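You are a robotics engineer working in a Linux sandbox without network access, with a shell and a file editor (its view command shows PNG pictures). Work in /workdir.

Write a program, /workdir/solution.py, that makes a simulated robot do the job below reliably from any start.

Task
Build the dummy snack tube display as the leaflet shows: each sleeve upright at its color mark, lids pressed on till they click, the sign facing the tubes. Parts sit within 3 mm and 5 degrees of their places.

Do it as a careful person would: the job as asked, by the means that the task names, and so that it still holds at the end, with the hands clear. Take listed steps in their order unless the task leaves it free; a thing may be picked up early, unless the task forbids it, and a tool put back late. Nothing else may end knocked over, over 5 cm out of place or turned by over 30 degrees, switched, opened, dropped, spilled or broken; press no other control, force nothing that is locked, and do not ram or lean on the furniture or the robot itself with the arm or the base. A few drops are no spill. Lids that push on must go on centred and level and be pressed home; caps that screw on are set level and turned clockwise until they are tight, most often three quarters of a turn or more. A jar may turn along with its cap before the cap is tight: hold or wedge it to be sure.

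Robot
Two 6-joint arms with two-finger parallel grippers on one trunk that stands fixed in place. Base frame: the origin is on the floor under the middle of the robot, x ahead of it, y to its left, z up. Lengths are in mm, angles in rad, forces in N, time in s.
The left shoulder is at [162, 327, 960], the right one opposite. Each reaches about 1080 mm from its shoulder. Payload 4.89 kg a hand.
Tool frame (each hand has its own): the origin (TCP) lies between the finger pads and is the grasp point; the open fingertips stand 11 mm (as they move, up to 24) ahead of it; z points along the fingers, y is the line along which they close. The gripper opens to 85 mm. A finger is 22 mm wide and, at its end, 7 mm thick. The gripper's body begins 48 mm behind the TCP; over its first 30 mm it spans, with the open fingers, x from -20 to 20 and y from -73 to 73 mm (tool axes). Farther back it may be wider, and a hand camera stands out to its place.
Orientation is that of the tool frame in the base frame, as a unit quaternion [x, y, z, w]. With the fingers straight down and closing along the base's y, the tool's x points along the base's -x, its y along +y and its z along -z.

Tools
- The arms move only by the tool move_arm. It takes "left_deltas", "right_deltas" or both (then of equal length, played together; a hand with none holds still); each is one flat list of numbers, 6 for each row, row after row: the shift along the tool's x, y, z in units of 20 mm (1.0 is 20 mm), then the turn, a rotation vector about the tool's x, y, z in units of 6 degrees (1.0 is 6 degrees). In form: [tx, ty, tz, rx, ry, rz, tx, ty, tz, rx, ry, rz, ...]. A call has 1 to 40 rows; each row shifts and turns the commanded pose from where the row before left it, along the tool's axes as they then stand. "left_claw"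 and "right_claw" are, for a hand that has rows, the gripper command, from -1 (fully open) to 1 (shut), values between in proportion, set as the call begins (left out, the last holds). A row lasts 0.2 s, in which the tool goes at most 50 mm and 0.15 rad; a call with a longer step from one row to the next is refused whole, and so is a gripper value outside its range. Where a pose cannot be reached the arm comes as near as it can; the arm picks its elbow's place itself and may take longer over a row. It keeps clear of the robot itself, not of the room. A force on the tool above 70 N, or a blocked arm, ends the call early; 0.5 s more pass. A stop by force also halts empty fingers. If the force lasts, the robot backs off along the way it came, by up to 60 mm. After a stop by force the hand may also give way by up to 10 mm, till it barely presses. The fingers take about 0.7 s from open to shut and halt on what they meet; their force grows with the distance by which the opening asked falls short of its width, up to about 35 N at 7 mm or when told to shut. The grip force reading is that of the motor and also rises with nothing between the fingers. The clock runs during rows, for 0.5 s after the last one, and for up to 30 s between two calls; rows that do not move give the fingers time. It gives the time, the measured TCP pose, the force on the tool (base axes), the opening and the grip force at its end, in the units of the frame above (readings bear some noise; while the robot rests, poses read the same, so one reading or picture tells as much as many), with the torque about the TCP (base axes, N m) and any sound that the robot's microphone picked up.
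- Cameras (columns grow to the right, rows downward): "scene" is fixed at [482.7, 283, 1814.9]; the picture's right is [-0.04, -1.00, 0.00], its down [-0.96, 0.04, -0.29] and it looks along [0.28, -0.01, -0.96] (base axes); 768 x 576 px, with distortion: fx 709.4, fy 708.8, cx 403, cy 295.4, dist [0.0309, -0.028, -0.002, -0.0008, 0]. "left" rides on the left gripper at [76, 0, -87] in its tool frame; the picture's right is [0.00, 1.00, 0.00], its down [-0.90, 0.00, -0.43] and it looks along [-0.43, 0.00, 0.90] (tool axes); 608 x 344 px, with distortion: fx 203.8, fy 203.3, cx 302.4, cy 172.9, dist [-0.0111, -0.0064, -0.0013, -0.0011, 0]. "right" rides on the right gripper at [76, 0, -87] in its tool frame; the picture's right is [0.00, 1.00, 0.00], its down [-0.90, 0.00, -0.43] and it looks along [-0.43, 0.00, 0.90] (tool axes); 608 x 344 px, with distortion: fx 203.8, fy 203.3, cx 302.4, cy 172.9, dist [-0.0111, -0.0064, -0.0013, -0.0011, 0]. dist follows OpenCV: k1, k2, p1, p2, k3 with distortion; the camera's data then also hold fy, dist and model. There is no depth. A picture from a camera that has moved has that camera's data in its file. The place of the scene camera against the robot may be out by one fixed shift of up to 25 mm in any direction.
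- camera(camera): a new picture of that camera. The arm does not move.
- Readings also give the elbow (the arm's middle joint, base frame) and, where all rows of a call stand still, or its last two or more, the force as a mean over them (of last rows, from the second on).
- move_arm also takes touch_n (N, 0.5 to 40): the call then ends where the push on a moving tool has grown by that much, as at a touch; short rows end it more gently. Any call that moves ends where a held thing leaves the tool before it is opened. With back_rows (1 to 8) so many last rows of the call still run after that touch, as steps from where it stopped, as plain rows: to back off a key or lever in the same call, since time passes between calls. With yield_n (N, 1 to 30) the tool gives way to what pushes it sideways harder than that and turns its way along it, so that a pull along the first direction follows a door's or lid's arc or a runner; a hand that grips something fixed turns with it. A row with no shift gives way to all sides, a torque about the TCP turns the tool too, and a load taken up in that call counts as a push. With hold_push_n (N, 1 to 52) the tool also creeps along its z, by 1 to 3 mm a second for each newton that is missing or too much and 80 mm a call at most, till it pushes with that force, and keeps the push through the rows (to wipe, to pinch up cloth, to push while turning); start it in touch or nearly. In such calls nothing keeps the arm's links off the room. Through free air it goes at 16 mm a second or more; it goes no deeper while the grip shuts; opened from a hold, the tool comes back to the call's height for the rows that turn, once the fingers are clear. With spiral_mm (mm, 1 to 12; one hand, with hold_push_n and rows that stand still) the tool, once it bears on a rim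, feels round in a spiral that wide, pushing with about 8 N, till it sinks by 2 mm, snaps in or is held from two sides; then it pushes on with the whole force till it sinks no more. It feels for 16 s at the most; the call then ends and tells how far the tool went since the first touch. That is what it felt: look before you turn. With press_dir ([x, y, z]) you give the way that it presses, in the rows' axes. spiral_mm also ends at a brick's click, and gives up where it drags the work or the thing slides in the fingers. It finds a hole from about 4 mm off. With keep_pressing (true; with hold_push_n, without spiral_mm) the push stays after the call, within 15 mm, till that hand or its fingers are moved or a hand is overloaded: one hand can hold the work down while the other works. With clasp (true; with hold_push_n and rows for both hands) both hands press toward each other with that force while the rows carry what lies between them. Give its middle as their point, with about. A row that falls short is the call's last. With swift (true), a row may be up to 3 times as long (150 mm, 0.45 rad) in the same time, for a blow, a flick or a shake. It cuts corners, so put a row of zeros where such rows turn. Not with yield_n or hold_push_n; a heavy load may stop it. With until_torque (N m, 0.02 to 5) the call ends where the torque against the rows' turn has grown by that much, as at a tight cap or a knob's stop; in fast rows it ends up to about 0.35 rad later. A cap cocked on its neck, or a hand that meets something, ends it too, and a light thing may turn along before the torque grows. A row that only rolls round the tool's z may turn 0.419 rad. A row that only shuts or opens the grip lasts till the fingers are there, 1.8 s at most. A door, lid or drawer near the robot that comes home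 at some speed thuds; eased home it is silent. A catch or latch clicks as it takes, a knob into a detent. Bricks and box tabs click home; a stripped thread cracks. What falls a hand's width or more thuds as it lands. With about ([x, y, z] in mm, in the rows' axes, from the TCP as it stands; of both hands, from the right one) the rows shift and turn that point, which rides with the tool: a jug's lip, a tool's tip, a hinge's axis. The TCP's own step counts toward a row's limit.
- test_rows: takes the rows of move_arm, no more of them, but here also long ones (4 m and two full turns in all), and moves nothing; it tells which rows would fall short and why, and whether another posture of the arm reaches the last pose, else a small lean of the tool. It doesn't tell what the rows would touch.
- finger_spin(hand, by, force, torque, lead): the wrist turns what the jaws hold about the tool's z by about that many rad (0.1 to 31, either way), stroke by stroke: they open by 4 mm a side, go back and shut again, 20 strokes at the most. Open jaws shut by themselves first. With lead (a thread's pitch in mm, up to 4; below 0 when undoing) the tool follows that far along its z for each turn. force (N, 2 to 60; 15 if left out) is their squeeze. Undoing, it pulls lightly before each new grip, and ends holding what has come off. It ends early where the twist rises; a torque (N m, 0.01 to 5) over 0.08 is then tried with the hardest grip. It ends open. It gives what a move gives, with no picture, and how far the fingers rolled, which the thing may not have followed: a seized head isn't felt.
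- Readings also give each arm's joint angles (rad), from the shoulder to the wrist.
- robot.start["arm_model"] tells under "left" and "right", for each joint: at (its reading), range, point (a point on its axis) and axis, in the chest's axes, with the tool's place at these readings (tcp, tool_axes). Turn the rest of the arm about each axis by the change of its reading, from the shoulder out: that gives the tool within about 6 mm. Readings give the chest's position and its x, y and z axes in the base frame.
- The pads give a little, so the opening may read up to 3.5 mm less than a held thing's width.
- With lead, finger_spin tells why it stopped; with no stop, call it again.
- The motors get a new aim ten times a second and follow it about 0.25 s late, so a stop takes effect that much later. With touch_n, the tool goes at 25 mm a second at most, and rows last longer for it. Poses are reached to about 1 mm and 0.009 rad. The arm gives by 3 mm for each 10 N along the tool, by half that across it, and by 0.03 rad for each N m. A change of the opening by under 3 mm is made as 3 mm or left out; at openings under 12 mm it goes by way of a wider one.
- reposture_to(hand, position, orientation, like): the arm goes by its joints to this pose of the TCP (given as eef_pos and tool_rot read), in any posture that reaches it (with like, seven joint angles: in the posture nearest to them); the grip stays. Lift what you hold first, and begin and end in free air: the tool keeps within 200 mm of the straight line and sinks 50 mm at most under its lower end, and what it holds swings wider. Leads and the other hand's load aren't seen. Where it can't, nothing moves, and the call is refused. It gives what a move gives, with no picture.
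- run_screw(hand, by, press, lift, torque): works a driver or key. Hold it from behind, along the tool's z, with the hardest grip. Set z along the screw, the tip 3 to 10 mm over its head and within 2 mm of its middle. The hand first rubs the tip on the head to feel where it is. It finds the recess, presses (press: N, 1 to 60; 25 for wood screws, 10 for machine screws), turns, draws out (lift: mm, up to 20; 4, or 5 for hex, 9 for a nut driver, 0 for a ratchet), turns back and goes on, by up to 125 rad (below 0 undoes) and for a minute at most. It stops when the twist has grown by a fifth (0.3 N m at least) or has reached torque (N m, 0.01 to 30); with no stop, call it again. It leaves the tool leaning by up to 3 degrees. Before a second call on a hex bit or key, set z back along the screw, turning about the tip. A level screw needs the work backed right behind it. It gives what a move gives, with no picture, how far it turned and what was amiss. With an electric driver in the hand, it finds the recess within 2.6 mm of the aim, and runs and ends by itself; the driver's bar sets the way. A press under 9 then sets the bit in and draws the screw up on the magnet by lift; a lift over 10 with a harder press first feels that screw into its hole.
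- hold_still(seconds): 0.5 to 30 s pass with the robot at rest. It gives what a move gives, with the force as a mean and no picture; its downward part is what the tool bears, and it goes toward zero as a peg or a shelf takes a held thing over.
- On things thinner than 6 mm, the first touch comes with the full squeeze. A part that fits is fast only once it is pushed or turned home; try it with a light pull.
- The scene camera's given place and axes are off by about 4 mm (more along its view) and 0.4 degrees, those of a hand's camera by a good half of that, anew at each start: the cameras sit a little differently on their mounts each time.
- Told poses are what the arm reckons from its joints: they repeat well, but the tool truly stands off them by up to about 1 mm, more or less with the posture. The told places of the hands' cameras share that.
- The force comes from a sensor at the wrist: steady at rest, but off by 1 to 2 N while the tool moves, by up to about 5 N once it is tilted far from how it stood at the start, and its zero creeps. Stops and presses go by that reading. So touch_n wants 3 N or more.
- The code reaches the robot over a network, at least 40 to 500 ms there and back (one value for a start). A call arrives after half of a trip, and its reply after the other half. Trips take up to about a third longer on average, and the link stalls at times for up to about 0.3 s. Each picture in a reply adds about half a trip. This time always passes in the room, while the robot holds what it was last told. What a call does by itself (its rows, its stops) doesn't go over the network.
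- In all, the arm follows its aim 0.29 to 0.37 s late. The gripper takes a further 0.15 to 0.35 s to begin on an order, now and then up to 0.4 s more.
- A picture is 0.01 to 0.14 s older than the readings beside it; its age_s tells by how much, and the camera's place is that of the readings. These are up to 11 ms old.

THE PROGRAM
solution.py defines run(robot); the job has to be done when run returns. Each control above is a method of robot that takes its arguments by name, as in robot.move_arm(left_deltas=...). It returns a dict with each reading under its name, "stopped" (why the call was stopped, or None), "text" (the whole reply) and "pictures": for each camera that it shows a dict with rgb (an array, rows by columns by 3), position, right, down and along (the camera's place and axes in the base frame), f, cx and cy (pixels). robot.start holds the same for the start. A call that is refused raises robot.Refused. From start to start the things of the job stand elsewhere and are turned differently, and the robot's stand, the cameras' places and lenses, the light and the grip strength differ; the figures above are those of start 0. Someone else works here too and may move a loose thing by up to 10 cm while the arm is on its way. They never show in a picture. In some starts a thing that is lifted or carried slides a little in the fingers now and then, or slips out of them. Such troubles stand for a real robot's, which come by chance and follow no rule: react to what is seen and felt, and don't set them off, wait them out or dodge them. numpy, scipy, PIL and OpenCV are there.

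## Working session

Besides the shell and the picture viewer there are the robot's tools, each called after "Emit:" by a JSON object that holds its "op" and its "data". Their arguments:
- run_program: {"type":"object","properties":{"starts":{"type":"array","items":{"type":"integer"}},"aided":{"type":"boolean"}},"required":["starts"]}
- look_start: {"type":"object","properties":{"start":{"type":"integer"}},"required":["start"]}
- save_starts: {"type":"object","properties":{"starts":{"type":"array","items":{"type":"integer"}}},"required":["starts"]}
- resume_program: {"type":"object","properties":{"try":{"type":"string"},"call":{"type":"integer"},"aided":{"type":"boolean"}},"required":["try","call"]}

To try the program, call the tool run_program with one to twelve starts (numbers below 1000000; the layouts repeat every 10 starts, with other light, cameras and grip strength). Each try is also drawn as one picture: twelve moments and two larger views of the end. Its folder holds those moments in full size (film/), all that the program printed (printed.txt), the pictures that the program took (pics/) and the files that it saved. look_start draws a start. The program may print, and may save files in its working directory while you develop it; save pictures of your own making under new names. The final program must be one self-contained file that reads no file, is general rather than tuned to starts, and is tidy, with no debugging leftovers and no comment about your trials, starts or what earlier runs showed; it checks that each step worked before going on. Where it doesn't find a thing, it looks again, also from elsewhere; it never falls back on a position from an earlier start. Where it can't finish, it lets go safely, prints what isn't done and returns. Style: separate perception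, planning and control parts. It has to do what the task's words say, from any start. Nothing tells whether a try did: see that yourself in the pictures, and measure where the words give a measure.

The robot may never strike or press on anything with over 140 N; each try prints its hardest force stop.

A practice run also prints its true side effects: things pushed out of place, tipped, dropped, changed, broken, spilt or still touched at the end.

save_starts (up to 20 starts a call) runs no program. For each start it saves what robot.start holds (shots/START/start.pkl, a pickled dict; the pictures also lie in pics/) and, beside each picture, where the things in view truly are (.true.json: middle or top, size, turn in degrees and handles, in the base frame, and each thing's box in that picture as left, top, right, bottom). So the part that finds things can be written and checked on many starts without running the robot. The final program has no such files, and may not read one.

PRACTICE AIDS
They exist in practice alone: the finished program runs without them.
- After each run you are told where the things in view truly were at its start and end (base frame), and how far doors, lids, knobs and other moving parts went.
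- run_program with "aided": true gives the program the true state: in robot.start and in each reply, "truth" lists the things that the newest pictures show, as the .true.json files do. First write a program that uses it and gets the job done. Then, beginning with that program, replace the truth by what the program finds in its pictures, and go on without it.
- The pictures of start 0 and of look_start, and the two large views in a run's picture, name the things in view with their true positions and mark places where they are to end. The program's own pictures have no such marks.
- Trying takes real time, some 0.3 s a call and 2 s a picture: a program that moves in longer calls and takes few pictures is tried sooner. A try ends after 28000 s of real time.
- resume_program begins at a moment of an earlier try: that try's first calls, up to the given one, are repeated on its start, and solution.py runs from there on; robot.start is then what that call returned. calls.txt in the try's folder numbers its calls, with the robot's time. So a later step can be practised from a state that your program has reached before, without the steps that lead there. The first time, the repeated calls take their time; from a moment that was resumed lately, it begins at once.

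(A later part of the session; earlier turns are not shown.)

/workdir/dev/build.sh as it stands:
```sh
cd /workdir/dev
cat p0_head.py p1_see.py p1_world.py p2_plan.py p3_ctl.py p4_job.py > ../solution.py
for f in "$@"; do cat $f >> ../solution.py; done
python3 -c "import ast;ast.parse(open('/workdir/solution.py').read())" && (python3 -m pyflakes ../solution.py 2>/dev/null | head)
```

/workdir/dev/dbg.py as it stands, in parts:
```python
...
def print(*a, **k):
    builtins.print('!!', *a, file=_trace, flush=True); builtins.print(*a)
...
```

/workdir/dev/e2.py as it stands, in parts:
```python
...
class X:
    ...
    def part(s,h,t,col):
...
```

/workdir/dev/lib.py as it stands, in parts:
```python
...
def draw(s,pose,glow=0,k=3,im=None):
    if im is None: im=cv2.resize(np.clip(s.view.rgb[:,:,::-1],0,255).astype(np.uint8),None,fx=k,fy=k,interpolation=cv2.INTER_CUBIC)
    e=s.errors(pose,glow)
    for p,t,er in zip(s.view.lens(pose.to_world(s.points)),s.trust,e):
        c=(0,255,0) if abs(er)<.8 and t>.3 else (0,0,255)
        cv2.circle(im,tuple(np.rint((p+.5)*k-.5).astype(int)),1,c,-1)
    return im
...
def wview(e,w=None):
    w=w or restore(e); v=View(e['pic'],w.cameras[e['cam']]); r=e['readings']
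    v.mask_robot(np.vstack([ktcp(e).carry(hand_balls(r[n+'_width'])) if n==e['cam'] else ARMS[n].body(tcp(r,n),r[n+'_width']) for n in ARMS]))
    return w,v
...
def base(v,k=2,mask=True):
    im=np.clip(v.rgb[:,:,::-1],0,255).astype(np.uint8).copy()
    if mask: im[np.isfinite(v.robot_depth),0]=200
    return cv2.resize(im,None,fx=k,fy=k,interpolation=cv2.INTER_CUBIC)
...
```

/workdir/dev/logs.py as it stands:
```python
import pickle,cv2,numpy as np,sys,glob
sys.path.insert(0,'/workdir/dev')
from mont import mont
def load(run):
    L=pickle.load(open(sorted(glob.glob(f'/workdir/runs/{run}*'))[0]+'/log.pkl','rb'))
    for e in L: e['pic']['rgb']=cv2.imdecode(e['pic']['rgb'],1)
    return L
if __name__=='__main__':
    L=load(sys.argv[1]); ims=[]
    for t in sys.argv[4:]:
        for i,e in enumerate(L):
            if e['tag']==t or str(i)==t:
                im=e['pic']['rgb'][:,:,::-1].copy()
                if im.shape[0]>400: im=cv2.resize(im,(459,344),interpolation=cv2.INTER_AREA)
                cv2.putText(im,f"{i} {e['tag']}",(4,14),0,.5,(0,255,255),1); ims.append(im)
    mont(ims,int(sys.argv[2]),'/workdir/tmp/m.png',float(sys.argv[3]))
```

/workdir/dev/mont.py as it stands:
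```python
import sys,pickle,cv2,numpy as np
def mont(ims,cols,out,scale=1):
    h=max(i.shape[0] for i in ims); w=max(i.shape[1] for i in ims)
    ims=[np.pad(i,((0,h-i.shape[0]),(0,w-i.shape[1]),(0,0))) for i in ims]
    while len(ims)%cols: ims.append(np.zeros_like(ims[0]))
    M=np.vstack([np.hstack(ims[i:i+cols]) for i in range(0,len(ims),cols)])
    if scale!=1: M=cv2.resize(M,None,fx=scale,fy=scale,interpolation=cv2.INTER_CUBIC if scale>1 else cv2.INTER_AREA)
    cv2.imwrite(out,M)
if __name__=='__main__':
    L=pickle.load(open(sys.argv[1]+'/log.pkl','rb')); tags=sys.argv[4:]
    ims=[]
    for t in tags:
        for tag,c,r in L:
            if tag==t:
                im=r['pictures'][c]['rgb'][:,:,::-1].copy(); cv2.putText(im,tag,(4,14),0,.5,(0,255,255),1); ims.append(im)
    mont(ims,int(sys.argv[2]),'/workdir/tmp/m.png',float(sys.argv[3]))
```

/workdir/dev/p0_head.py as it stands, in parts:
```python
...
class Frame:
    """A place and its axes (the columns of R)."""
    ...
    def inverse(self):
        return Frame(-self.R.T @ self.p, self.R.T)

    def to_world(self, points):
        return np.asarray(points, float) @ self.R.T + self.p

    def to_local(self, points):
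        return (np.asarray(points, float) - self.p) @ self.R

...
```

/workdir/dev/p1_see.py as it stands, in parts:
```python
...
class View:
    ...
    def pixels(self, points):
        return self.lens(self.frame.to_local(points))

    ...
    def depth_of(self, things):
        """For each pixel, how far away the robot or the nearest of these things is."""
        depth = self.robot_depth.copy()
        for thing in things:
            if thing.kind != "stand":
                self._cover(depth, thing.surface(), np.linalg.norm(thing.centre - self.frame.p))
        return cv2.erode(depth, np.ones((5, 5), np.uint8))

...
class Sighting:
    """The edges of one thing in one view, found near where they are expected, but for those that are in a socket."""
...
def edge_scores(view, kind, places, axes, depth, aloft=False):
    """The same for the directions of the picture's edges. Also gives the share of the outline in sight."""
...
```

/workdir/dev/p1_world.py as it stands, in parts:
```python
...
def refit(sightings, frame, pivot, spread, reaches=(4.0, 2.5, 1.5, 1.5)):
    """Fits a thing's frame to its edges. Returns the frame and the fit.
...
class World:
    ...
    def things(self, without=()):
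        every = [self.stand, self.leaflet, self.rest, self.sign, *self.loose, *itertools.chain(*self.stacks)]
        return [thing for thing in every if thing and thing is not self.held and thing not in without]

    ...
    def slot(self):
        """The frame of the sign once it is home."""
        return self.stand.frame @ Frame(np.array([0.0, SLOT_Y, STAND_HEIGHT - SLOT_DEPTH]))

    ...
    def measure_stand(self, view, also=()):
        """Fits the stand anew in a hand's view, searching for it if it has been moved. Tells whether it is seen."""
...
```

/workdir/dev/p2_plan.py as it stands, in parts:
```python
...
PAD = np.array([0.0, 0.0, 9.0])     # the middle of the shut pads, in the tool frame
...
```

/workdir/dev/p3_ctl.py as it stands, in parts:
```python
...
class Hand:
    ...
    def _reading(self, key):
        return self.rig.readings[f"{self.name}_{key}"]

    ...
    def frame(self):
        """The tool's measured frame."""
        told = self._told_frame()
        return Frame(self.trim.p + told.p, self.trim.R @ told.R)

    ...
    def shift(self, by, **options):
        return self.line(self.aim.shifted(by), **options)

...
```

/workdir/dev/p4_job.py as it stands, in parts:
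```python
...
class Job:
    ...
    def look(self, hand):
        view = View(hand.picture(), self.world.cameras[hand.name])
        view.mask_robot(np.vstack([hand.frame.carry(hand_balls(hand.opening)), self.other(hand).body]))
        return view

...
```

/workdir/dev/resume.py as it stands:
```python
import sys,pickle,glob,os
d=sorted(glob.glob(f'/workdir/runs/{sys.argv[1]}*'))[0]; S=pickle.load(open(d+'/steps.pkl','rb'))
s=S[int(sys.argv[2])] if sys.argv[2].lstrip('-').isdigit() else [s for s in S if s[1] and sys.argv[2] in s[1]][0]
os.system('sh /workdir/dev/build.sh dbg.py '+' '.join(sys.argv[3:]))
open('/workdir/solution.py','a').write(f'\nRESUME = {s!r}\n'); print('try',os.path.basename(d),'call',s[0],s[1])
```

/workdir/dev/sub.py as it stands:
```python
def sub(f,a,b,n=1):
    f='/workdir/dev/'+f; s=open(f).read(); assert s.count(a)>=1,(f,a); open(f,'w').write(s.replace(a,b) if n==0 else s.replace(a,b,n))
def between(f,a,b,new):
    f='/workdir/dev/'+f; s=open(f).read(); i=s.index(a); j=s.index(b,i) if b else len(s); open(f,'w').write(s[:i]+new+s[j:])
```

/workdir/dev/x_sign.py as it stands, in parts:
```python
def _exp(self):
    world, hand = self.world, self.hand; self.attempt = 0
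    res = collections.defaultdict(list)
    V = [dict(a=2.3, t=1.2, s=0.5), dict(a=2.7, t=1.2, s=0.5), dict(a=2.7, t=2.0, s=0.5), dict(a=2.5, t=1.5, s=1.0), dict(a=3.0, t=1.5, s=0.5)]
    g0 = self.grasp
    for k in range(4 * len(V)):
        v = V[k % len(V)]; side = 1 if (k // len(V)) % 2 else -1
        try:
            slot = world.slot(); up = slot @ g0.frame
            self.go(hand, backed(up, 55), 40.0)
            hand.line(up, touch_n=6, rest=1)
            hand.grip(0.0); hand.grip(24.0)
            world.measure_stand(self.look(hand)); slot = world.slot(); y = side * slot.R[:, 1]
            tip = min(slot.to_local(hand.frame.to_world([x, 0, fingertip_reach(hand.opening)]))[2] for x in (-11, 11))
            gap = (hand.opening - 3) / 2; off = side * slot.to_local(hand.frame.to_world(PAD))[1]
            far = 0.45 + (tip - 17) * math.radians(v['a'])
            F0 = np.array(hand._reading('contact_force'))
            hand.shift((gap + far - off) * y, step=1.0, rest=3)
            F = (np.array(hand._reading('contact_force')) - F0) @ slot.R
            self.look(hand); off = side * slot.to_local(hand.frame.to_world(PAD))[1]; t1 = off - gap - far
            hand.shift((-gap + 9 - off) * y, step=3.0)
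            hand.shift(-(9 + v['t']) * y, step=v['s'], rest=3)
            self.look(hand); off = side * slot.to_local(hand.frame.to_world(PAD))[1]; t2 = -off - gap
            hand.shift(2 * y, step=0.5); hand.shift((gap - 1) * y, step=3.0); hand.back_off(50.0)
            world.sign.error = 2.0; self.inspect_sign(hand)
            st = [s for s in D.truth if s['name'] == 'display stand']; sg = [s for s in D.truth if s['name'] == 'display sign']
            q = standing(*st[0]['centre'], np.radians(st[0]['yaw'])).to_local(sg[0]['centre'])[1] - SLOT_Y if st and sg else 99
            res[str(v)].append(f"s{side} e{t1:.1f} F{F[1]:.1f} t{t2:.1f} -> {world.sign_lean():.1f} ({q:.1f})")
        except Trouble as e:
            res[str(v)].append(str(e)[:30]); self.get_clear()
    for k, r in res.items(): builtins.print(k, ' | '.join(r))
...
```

Emit:
{"op": "resume_program", "data": {"try": "021_start32", "call": 283, "aided": true}}

```text
start 32: the program ran to its end; ended at 1393 s after 343 calls; force stops 0; side effects: none; picture: runs/023_start32/film.png
truly, at the start (base frame, mm): display stand middle [820.0, 306.0, 751.0], turned -90.0 degrees; ballast weight middle [956.0, 230.0, 754.0], turned 6.0 degrees; wooden core middle [711.0, 684.0, 781.0], turned 75.0 degrees; green sleeve middle [788.0, 551.0, 783.0], turned -105.0 degrees; ballast weight middle [670.0, 169.0, 754.0], turned -35.0 degrees; wooden core middle [972.0, 438.0, 781.0], turned -61.0 degrees; pink sleeve middle [967.0, 556.0, 783.0], turned -126.0 degrees; ballast weight middle [924.0, 116.0, 754.0], turned 13.0 degrees; wooden core middle [710.0, 445.0, 781.0], turned 36.0 degrees; blue sleeve middle [678.0, 567.0, 783.0], turned 159.0 degrees; display sign middle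 [772.0, -129.0, 835.0], turned -150.0 degrees; tube lid middle [667.0, -6.0, 747.0], turned 3.0 degrees; tube lid middle [771.0, 87.0, 747.0], turned -99.0 degrees; tube lid middle [933.0, -34.0, 747.0], turned 97.0 degrees; mold panel middle [818.0, -443.0, 773.0], turned 0.0 degrees; mold panel middle [818.0, -407.0, 773.0], turned 0.0 degrees
truly, at the end (base frame, mm): display stand middle [820.0, 306.0, 751.0], turned -90.0 degrees; ballast weight middle [807.0, 306.0, 772.0], turned 6.0 degrees; green sleeve middle [806.0, 394.0, 810.0], turned -125.0 degrees; ballast weight middle [807.0, 393.0, 772.0], turned -35.0 degrees; pink sleeve middle [806.0, 307.0, 810.0], turned -115.0 degrees; ballast weight middle [805.0, 219.0, 772.0], turned 13.0 degrees; blue sleeve middle [805.0, 220.0, 810.0], turned 158.0 degrees; display sign middle [863.0, 306.0, 836.0], turned -90.0 degrees; tube lid middle [805.0, 220.0, 848.0], turned 3.0 degrees; tube lid middle [806.0, 307.0, 848.0], turned -90.0 degrees; tube lid middle [806.0, 394.0, 848.0], turned 67.0 degrees; leaflet middle [1127.0, 268.0, 873.0], turned -87.0 degrees
{'a': 2.3, 't': 1.2, 's': 0.5} s-1 e0.4 F0.3 t1.4 -> 1.6 (2.0) | s1 e1.0 F-0.3 t1.8 -> -1.2 (-1.0) | s-1 e-1.0 F-0.6 t2.0 -> 3.7 (4.0) | s1 e-0.0 F-0.2 t1.2 -> -1.4 (-1.0)
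{'a': 2.7, 't': 1.2, 's': 0.5} s-1 e0.3 F1.0 t1.7 -> 0.6 (1.0) | s1 e0.3 F-0.2 t1.2 -> -2.5 (-2.0) | s-1 e0.1 F0.4 t1.3 -> 2.4 (3.0) | s1 e0.7 F-0.0 t1.5 -> -1.2 (-1.0)
{'a': 2.7, 't': 2.0, 's': 0.5} s-1 e-0.6 F0.5 t1.5 -> 0.7 (1.0) | s1 e0.6 F-0.4 t1.8 -> -1.4 (-1.0) | s-1 e0.3 F-0.0 t2.6 -> 1.3 (2.0) | s1 e0.9 F-0.5 t2.6 -> -1.7 (-1.0)
{'a': 2.5, 't': 1.5, 's': 1.0} s-1 e0.5 F0.1 t1.8 -> 0.7 (1.0) | s1 e-0.5 F-0.0 t1.3 -> -2.4 (-2.0) | s-1 e0.2 F0.4 t1.3 -> 1.6 (2.0) | s1 e0.3 F-0.5 t1.1 -> -3.2 (-3.0)
{'a': 3.0, 't': 1.5, 's': 0.5} s-1 e0.6 F1.1 t1.6 -> 0.7 (1.0) | s1 e0.6 F-0.9 t1.7 -> -1.3 (-1.0) | s-1 e0.1 F0.8 t1.4 -> 0.7 (1.0) | s1 e-0.2 F-0.4 t1.1 -> -3.0 (-3.0)
t=1392 cpu=23 pics=100
```

```bash
cd /workdir/dev && python3 - <<'E'
from sub import *
sub('x_sign.py',"V = [dict(a=2.3, t=1.2, s=0.5), dict(a=2.7, t=1.2, s=0.5), dict(a=2.7, t=2.0, s=0.5), dict(a=2.5, t=1.5, s=1.0), dict(a=3.0, t=1.5, s=0.5)]","V = [dict(a=3.3, t=1.8, s=0.5), dict(a=3.7, t=1.8, s=0.5), dict(a=3.5, t=1.8, s=1.0)]")
sub('x_sign.py',"range(4 * len(V))","range(6 * len(V))")
sub('x_sign.py',"""            hand.shift((gap + far - off) * y, step=1.0, rest=3)
""","""            hand.shift((gap + far - off - 3) * y, step=1.5, rest=2)
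            self.look(hand); off = side * slot.to_local(hand.frame.to_world(PAD))[1]; F0 = np.array(hand._reading('contact_force'))
            hand.shift((gap + far - off) * y, step=1.0, rest=3)
""")
sub('x_sign.py',"""            hand.shift((-gap + 9 - off) * y, step=3.0)
            hand.shift(-(9 + v['t']) * y, step=v['s'], rest=3)
""","""            hand.shift(-3 * y, step=1.0)
            hand.shift((-gap + 12 - off) * y, step=3.0)
            hand.shift(-6 * y, step=1.0, rest=2)
            self.look(hand); off = side * slot.to_local(hand.frame.to_world(PAD))[1]
            hand.shift(-(gap + v['t'] + off) * y, step=v['s'], rest=3)
""")
E
python3 resume.py 021_start37 -1 x_sign.py
```

```text
try 021_start37 call 315 None
```

Emit:
{"op": "resume_program", "data": {"try": "021_start37", "call": 315, "aided": true}}

```text
start 37: the program ran to its end; ended at 1322 s after 396 calls; force stops 0; side effects: none; picture: runs/024_start37/film.png
truly, at the start (base frame, mm): display stand middle [849.0, -453.0, 751.0], turned -98.0 degrees; ballast weight middle [751.0, -673.0, 754.0], turned 38.0 degrees; wooden core middle [608.0, -425.0, 781.0], turned 50.0 degrees; green sleeve middle [1053.0, -161.0, 783.0], turned 81.0 degrees; ballast weight middle [709.0, -306.0, 754.0], turned -92.0 degrees; wooden core middle [789.0, -208.0, 781.0], turned 12.0 degrees; pink sleeve middle [938.0, -234.0, 783.0], turned -98.0 degrees; ballast weight middle [475.0, -781.0, 754.0], turned -132.0 degrees; wooden core middle [1079.0, -256.0, 781.0], turned 105.0 degrees; blue sleeve middle [890.0, -134.0, 783.0], turned -68.0 degrees; display sign middle [510.0, -690.0, 835.0], turned 137.0 degrees; tube lid middle [542.0, -522.0, 747.0], turned -70.0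 degrees; tube lid middle [632.0, -603.0, 747.0], turned 138.0 degrees; tube lid middle [786.0, -767.0, 747.0], turned 162.0 degrees; sign rest middle [512.0, -687.0, 750.0], turned -133.0 degrees
truly, at the end (base frame, mm): display stand middle [849.0, -453.0, 751.0], turned -98.0 degrees; ballast weight middle [822.0, -538.0, 772.0], turned 38.0 degrees; wooden core middle [822.0, -538.0, 808.0], turned 49.0 degrees; green sleeve middle [849.0, -365.0, 810.0], turned 130.0 degrees; ballast weight middle [836.0, -451.0, 772.0], turned -92.0 degrees; wooden core middle [836.0, -451.0, 808.0], turned 12.0 degrees; pink sleeve middle [836.0, -451.0, 810.0], turned -98.0 degrees; ballast weight middle [848.0, -365.0, 772.0], turned -131.0 degrees; wooden core middle [849.0, -365.0, 808.0], turned 165.0 degrees; blue sleeve middle [822.0, -538.0, 810.0], turned -68.0 degrees; display sign middle [894.0, -459.0, 836.0], turned -98.0 degrees; tube lid middle [822.0, -538.0, 848.0], turned -71.0 degrees; tube lid middle [836.0, -451.0, 848.0], turned 138.0 degrees; tube lid middle [849.0, -365.0, 848.0], turned 162.0 degrees; leaflet middle [1090.0, -589.0, 873.0], turned -129.0 degrees
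{'a': 3.3, 't': 1.8, 's': 0.5} s-1 e-0.8 F-0.2 t1.7 -> 1.2 (1.3) | s1 e-0.3 F-1.6 t2.0 -> -1.0 (-0.7) | s-1 e0.0 F0.5 t2.0 -> 1.6 (2.5) | s1 e-0.7 F-3.8 t1.0 -> 3.7 (4.4) | s-1 e-0.2 F-0.6 t2.2 -> 1.4 (2.5) | s1 e0.2 F-1.2 t2.2 -> -1.2 (-0.7)
{'a': 3.7, 't': 1.8, 's': 0.5} s-1 e-0.4 F1.1 t2.0 -> 1.6 (2.3) | s1 e0.1 F-2.2 t2.7 -> -1.5 (-1.6) | s-1 e-0.2 F1.1 t1.5 -> 1.3 (1.5) | s1 e-0.9 F-3.0 t2.3 -> 3.6 (4.4) | s-1 e-0.2 F0.6 t1.4 -> 1.2 (1.5) | s1 e-0.9 F-1.8 t2.5 -> 0.4 (4.4)
{'a': 3.5, 't': 1.8, 's': 1.0} s-1 e-0.5 F0.5 t2.6 -> 2.0 (2.5) | s1 e-0.4 F-1.3 t1.6 -> -1.0 (-0.7) | s-1 e-0.1 F-0.5 t2.0 -> 2.7 (3.4) | s1 e-0.8 F-0.2 t1.7 -> -1.7 (-1.6) | s-1 e0.2 F1.6 t2.4 -> 1.8 (2.5) | s1 e-0.2 F-1.8 t1.3 -> -1.2 (-0.7)
t=1321 cpu=24 pics=126
```

```bash
cd /workdir/dev && grep "measure_stand" ../runs/024_start37/trace.txt | cut -c18-90 | tr '\n' ';'; echo; grep -n -B9 "sign_lean 0.4" ../runs/024_start37/trace.txt | cut -c1-140 | grep -v " \. "; grep "measure_stand" ../runs/021_start37/trace.txt | awk '{print $3,$4,$5,$6,$7}' | tr '\n' ';' | cut -c1-1500
```

```text
False [ 850.9 -453.5  740.8] -98.04 err[ 1.9 -0.5  1.3] tilt 0;True [ 851.2 -453.7  740.7] -98.07 err[ 2.2 -0.7  1.2] tilt 0;False [ 851.2 -453.7  740.7] -98.07 err[ 2.2 -0.7  1.2] tilt 0;False [ 851.2 -453.7  740.7] -98.07 err[ 2.2 -0.7  1.2] tilt 0;True [ 850.9 -453.7  740.7] -98.09 err[ 1.9 -0.7  1.2] tilt 0;True [ 851.1 -453.6  740.7] -98.12 err[ 2.1 -0.6  1.2] tilt 0;False [ 851.1 -453.6  740.7] -98.12 err[ 2.1 -0.6  1.2] tilt 0;True [ 851.  -453.8  740.7] -98.08 err[ 2.  -0.8  1.2] tilt 0;True [ 853.5 -454.2  740.7] -98.14 err[ 4.5 -1.2  1.2] tilt 0;False [ 853.5 -454.2  740.7] -98.14 err[ 4.5 -1.2  1.2] tilt 0;False [ 853.5 -454.2  740.7] -98.14 err[ 4.5 -1.2  1.2] tilt 0;True [ 851.1 -453.7  740.8] -98.11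 err[ 2.1 -0.7  1.3] tilt 0;True [ 851.5 -453.9  740.9] -98.14 err[ 2.5 -0.9  1.4] tilt 0;True [ 851.1 -453.8  740.8] -98.12 err[ 2.1 -0.8  1.3] tilt 0;True [ 851.1 -453.6  740.8] -98.11 err[ 2.1 -0.6  1.3] tilt 0;False [ 851.1 -453.6  740.8] -98.11 err[ 2.1 -0.6  1.3] tilt 0;True [ 855.9 -454.5  740.7] -98.16 err[ 6.9 -1.5  1.2] tilt 0;True [ 851.1 -453.7  740.8] -98.11 err[ 2.1 -0.7  1.3] tilt 0;
483- # 117 right inspect_sign/look_at cpu 23
484-   true sign in slot [-0.   4.4  0. ] tilt 3
485-   register True [ 1.7 -0.8  1.1]
487- # 118 right inspect_sign/look_at cpu 23
488-   true sign in slot [-0.   4.4  0. ] tilt 3
489-   register True [ 0.4 -2.8  0.5]
490-   measure_sign True [ 898.8 -459.5  836.6] yaw -98.0 tilt 2.4 err[-0.2  0.5  0.6] tilt 3
491:   sign_lean 0.4 foot [-1.2 -6.6 -0.1]
[ 846.8 -452.9 740.9] -97.96;[ 850.5 -453.1 741. ];[ 850.7 -452.9 740.7] -98.01;[ 850.5 -453.1 740.6] -98.02;[ 850.1 -452.9 741.1] -98.07;[ 850.3 -452.8 741. ];[ 850. -452.8 741.3] -98.00;[ 850.2 -453. 740.9] -98.04;[ 850.3 -452.8 740.8] -98.03;[ 850.1 -452.8 740.9] -98.00;[ 850.8 -453.3 740.4] -98.07;[ 850.8 -453.4 740.6] -98.06;[ 850.6 -453.3 740.6] -98.10;[ 850.6 -453.2 740.7] -98.05;[ 850.4 -453.2 740.8] -98.07;[ 850.2 -453.1 740.8] -98.03;[ 850.6 -453.3 740.6] -98.07;[ 850.2 -453.2 740.6] -98.08;[ 850.2 -453. 740.8] -98.08;[ 850.2 -453.4 740.8] -98.07;[ 851.4 -452.8 740.7] -98.03;[ 851.5 -453. 740.8] -98.06;[ 850.8 -452.9 740.8] -98.13;[ 850.7 -453.1 740.7] -98.02;[ 850.8 -453.3 740.8] -98.05;[ 850.6 -453. 740.6] -98.04;[ 850.6 -453. 740.6] -98.04;[ 850.8 -453.5 740.9] -98.08;[ 851. -453.1 740.8] -98.08;[ 851.2 -453.5 740.7] -98.08;[ 850.3 -453.2 740.7] -98.04;[ 850.2 -453.3 740.7] -98.04;[ 850.3 -453.5 740.7] -98.06;[ 850.5 -453.1 740.8] -98.04;[ 850.7 -453. 740.8] -98.06;[ 850.6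 -453.3 740.6] -98.05;[ 850.2 -453.4 740.8] -98.08;[ 850.4 -453.4 740.8] -98.06;[ 850.1 -453.4 740.9] -98.05;[ 850.6 -453.2 740.7] -98.07;[ 850.7 -453.2 740.7] -98.07;[ 851. -453.5 740.9] -98.07;[ 851. -453.6 740.7] -98.07;[ 851. -453.5 740.7] -98.05;[ 851. -453.5 740.7] -98.05;[ 851.2 -453.6 740.7] -98.08;[ 850.9 -453.6 740.7] -98.04;[ 851.1 -453.6 740.7] -98.04;[ 851. -453.7 740.7] -98.03;[ 851. -453.5 740.7] -98.05;[ 850.9 -453.5 740.8] -98.04;[ 851.1 -453.9 740.7] -98.08;[ 850.9 -453.5 740.8
```

```bash
cd /workdir/dev && cat > t3.py <<'E'
exec(open('lib.py').read())
L=load('024_start37'); ims=[]
for i in (0,7,56,112):
    e=L[i]; w,v=wview(e); depth=v.depth_of(w.things())
    s=Sighting(v,'stand',depth); fr,fit=refit([s],w.stand_home,w.stand_home,[1.2,1.2,.5,0,0,.005,.3],(6.,3.,2.,1.5,1.5))
    print(i,e['tag'],fit.match,fit.count,fit.values,fit.spread)
    im=draw(s,v.frame.inverse()@fr,0,3,base(v,3,False)); ims.append(im[:900,400:1400])
mont(ims,2,'../tmp/m.png',.8)
E
python3 t3.py
```

```text
0  0.9649418924109306 39 [ 0.28  0.31 -0.02  0.   -0.04] [0.29 0.3  0.45 0.   0.22]
7  0.9086970831225536 104 [ 0.52  0.66  0.06 -0.    0.1 ] [0.33 0.15 0.46 0.   0.15]
56  0.47383480759667534 104 [ 0.7   3.    0.01 -0.    0.06] [0.29 0.2  0.46 0.   0.22]
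112  0.468077918759129 156 [-0.07  2.41  0.04 -0.    0.18] [0.33 0.24 0.47 0.   0.22]
```

View /workdir/tmp/m.png

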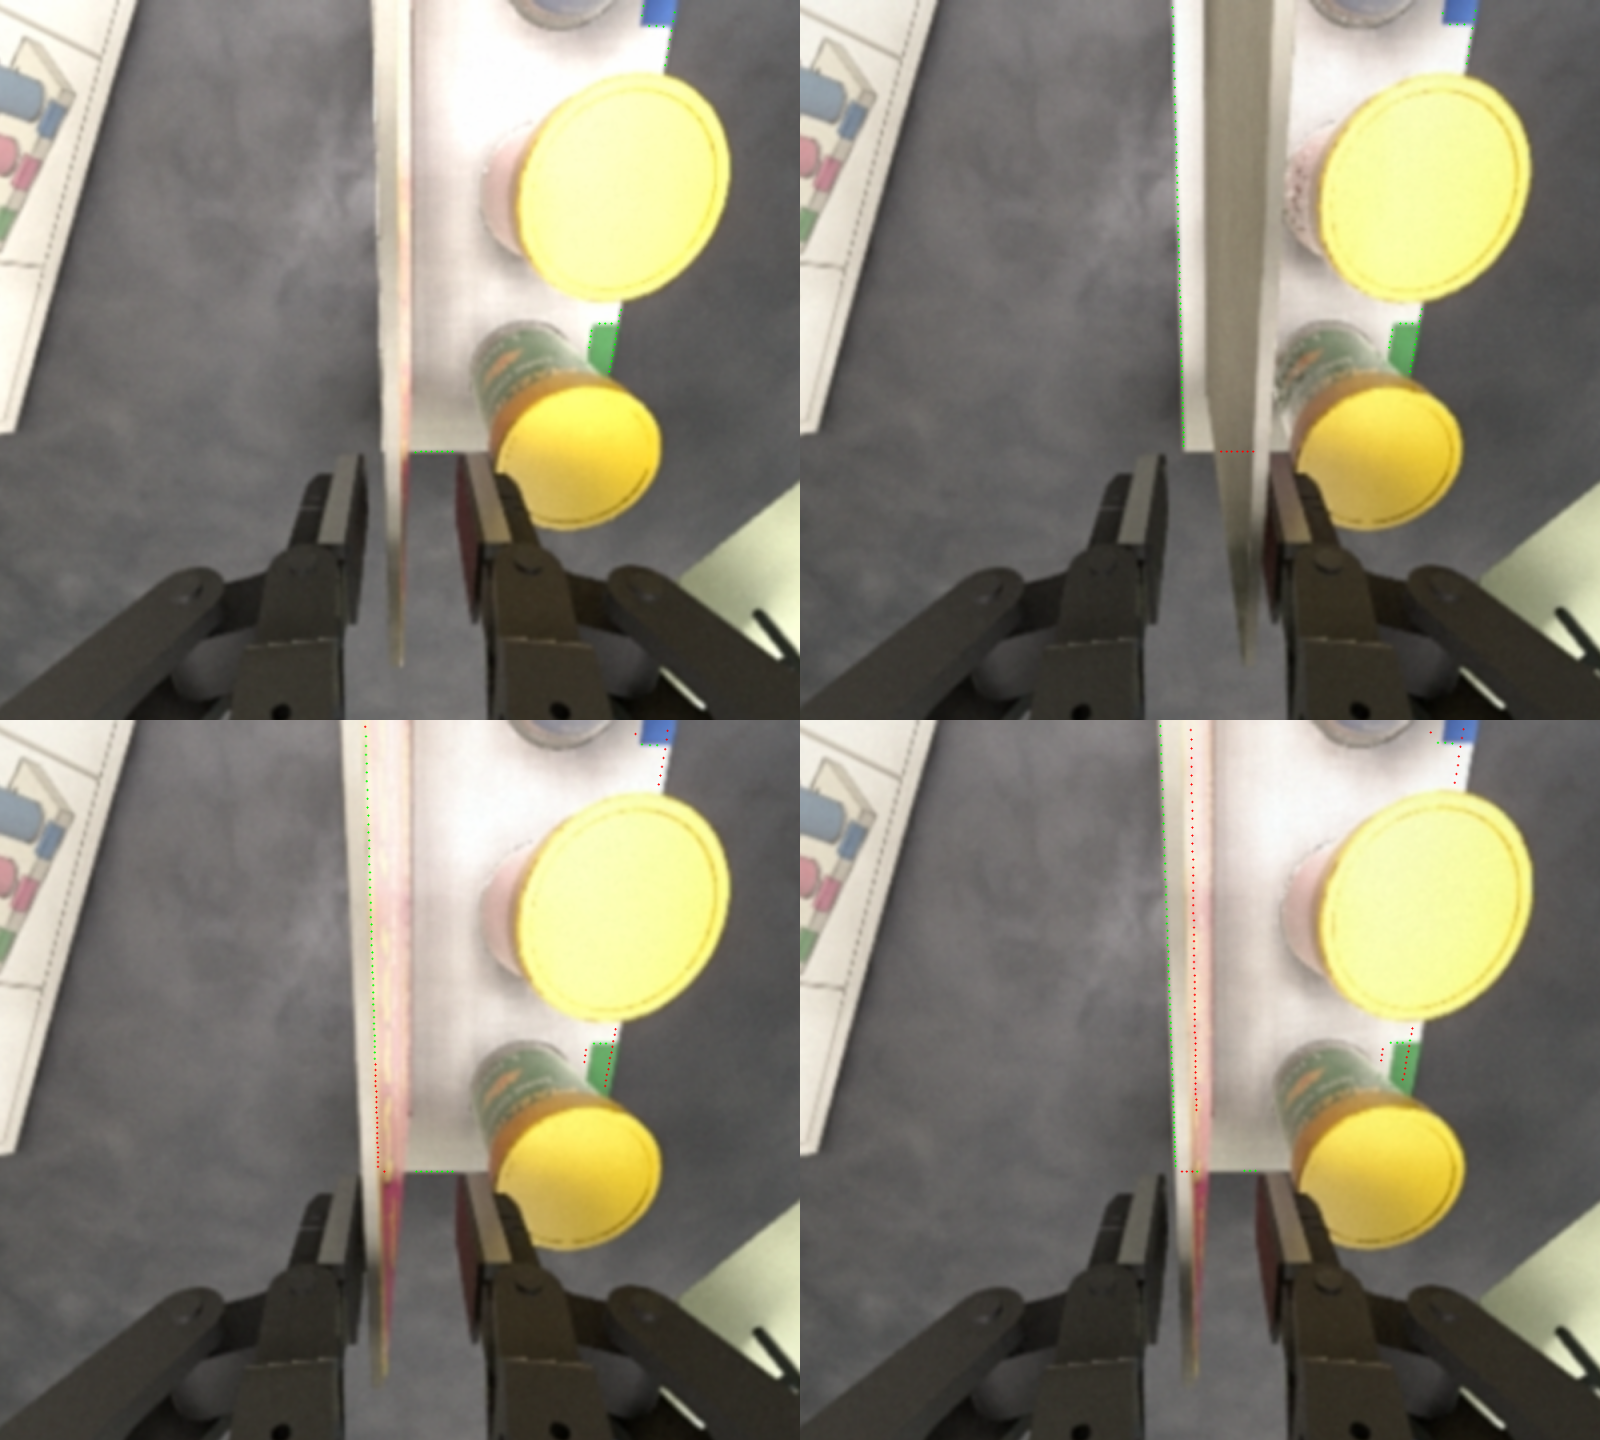

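```bash
cd /workdir/dev && cat > t3.py <<'E'
exec(open('lib.py').read())
ims=[]; S=collections.defaultdict(list)
for run in sorted(glob.glob('/workdir/runs/021*')):
  run=run.split('/')[-1]; L=load(run)
  for i,e in enumerate(L):
    if not e['tag'].endswith('/add_part'): continue
    w,v=wview(e); part=[p for p in w.loose if not p.sure][0]; w.measure_stand(v,[part])
    depth=v.depth_of([t for t in w.things([part]) if np.linalg.norm((t.frame.p-part.frame.p)[:2])>20])
    sl=.4 if part.kind=='weight' else 1.5
    s=Sighting(v,part.kind,depth); fr,fit=refit([s],part.frame,Frame(part.centre),[sl,sl,sl/2,0,0,0,.3],(3.5,2,1.5,1.5))
    es=edge_scores(v,part.kind,fr.p[None],fr.R,depth)[0][0]; S[part.kind].append((round(float(es),2),round(float(fit.match),2)))
    if es<.4 or fit.match<.3:
        k=5; im=draw(s,v.frame.inverse()@fr,0,k,base(v,k,False)); x,y=(v.pixels(part.centre)*k).astype(int); im=im[y-220:y+220,x-220:x+220].copy(); cv2.putText(im,f'{run[-2:]}:{i} {es:.2f} {fit.match:.2f}',(4,20),0,.7,(0,0,255),2); ims.append(im)
for k in S: print(k,sorted(S[k])[:12])
mont(ims[:8],4,'../tmp/m.png',1)
E
python3 t3.py
```

```text
weight [(0.28, 0.32), (0.29, 0.36), (0.34, 0.33), (0.35, 0.42), (0.4, 0.49), (0.43, 0.33), (0.45, 0.56), (0.47, 0.55), (0.5, 0.59), (0.5, 0.63), (0.51, 0.52), (0.53, 0.64)]
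core [(0.59, 0.51), (0.59, 0.54), (0.62, 0.62), (0.65, 0.53), (0.66, 0.59), (0.67, 0.59), (0.67, 0.61), (0.67, 0.64), (0.67, 0.65), (0.68, 0.58), (0.7, 0.6), (0.7, 0.65)]
sleeve [(0.66, 0.73), (0.67, 0.74), (0.68, 0.74), (0.69, 0.77), (0.7, 0.74), (0.7, 0.8), (0.71, 0.81), (0.72, 0.75), (0.72, 0.79), (0.72, 0.8), (0.72, 0.81), (0.74, 0.8)]
lid [(0.74, 0.67), (0.77, 0.75), (0.77, 0.75), (0.77, 0.83), (0.78, 0.75), (0.79, 0.64), (0.79, 0.69), (0.79, 0.77), (0.79, 0.8), (0.8, 0.75), (0.8, 0.75), (0.81, 0.72)]
```

View /workdir/tmp/m.png

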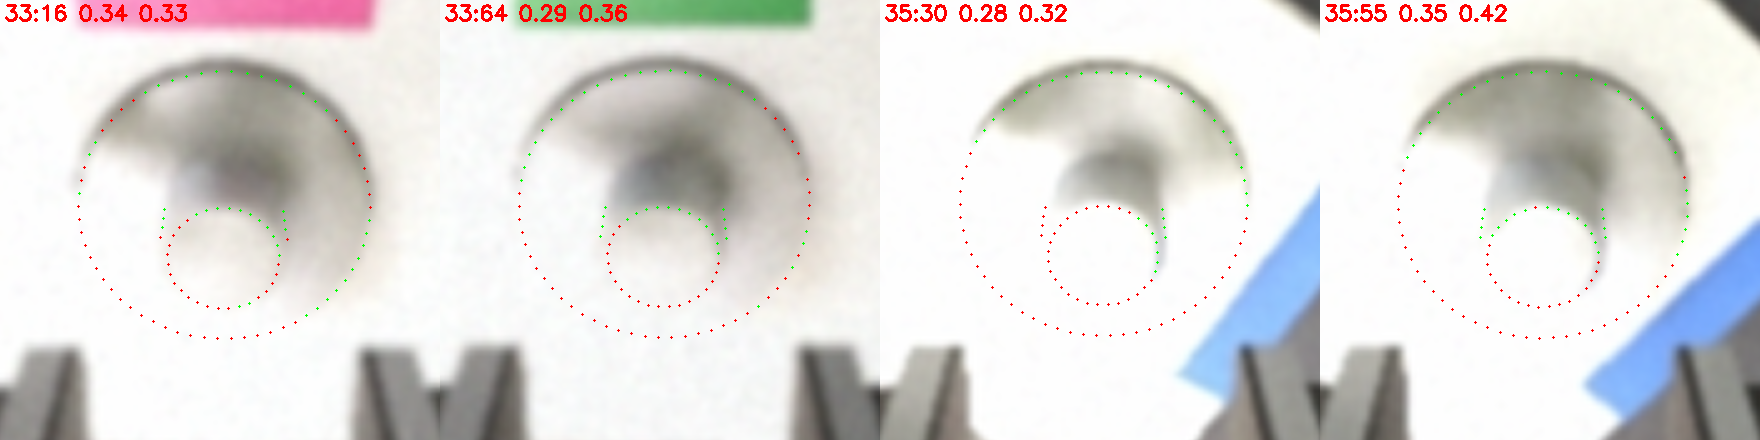

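```bash
cd /workdir; wc dev/p*.py; ls dev; ls runs | tail -30
```

```text
   242   1247   9391 dev/p0_head.py
   471   3307  25723 dev/p1_see.py
   452   2911  25056 dev/p1_world.py
   651   4038  33131 dev/p2_plan.py
   139    568   5643 dev/p3_ctl.py
   576   2768  27586 dev/p4_job.py
  2531  14839 126530 total
build.sh
dbg.py
e1.py
e2.py
e3.py
lib.py
lib0.py
logs.py
m1.py
mk_held.py
mont.py
old
p0_head.py
p1_see.py
p1_world.py
p2_plan.py
p3_ctl.py
p4_job.py
resume.py
show.sh
sub.py
t2.py
t3.py
t_cal.py
t_cal2.py
t_dims.py
t_find.py
t_hand.py
t_held.py
t_kin.py
t_pdims.py
t_plan.py
x_sign.py
012_start21
013_start20
013_start21
014_start20
015_start21
016_start21
017_start22
017_start23
017_start25
017_start26
017_start27
017_start28
017_start29
018_start24
018_start25
019_start24
020_start24
021_start30
021_start31
021_start32
021_start33
021_start34
021_start35
021_start36
021_start37
021_start38
021_start39
022_start32
023_start32
024_start37
```

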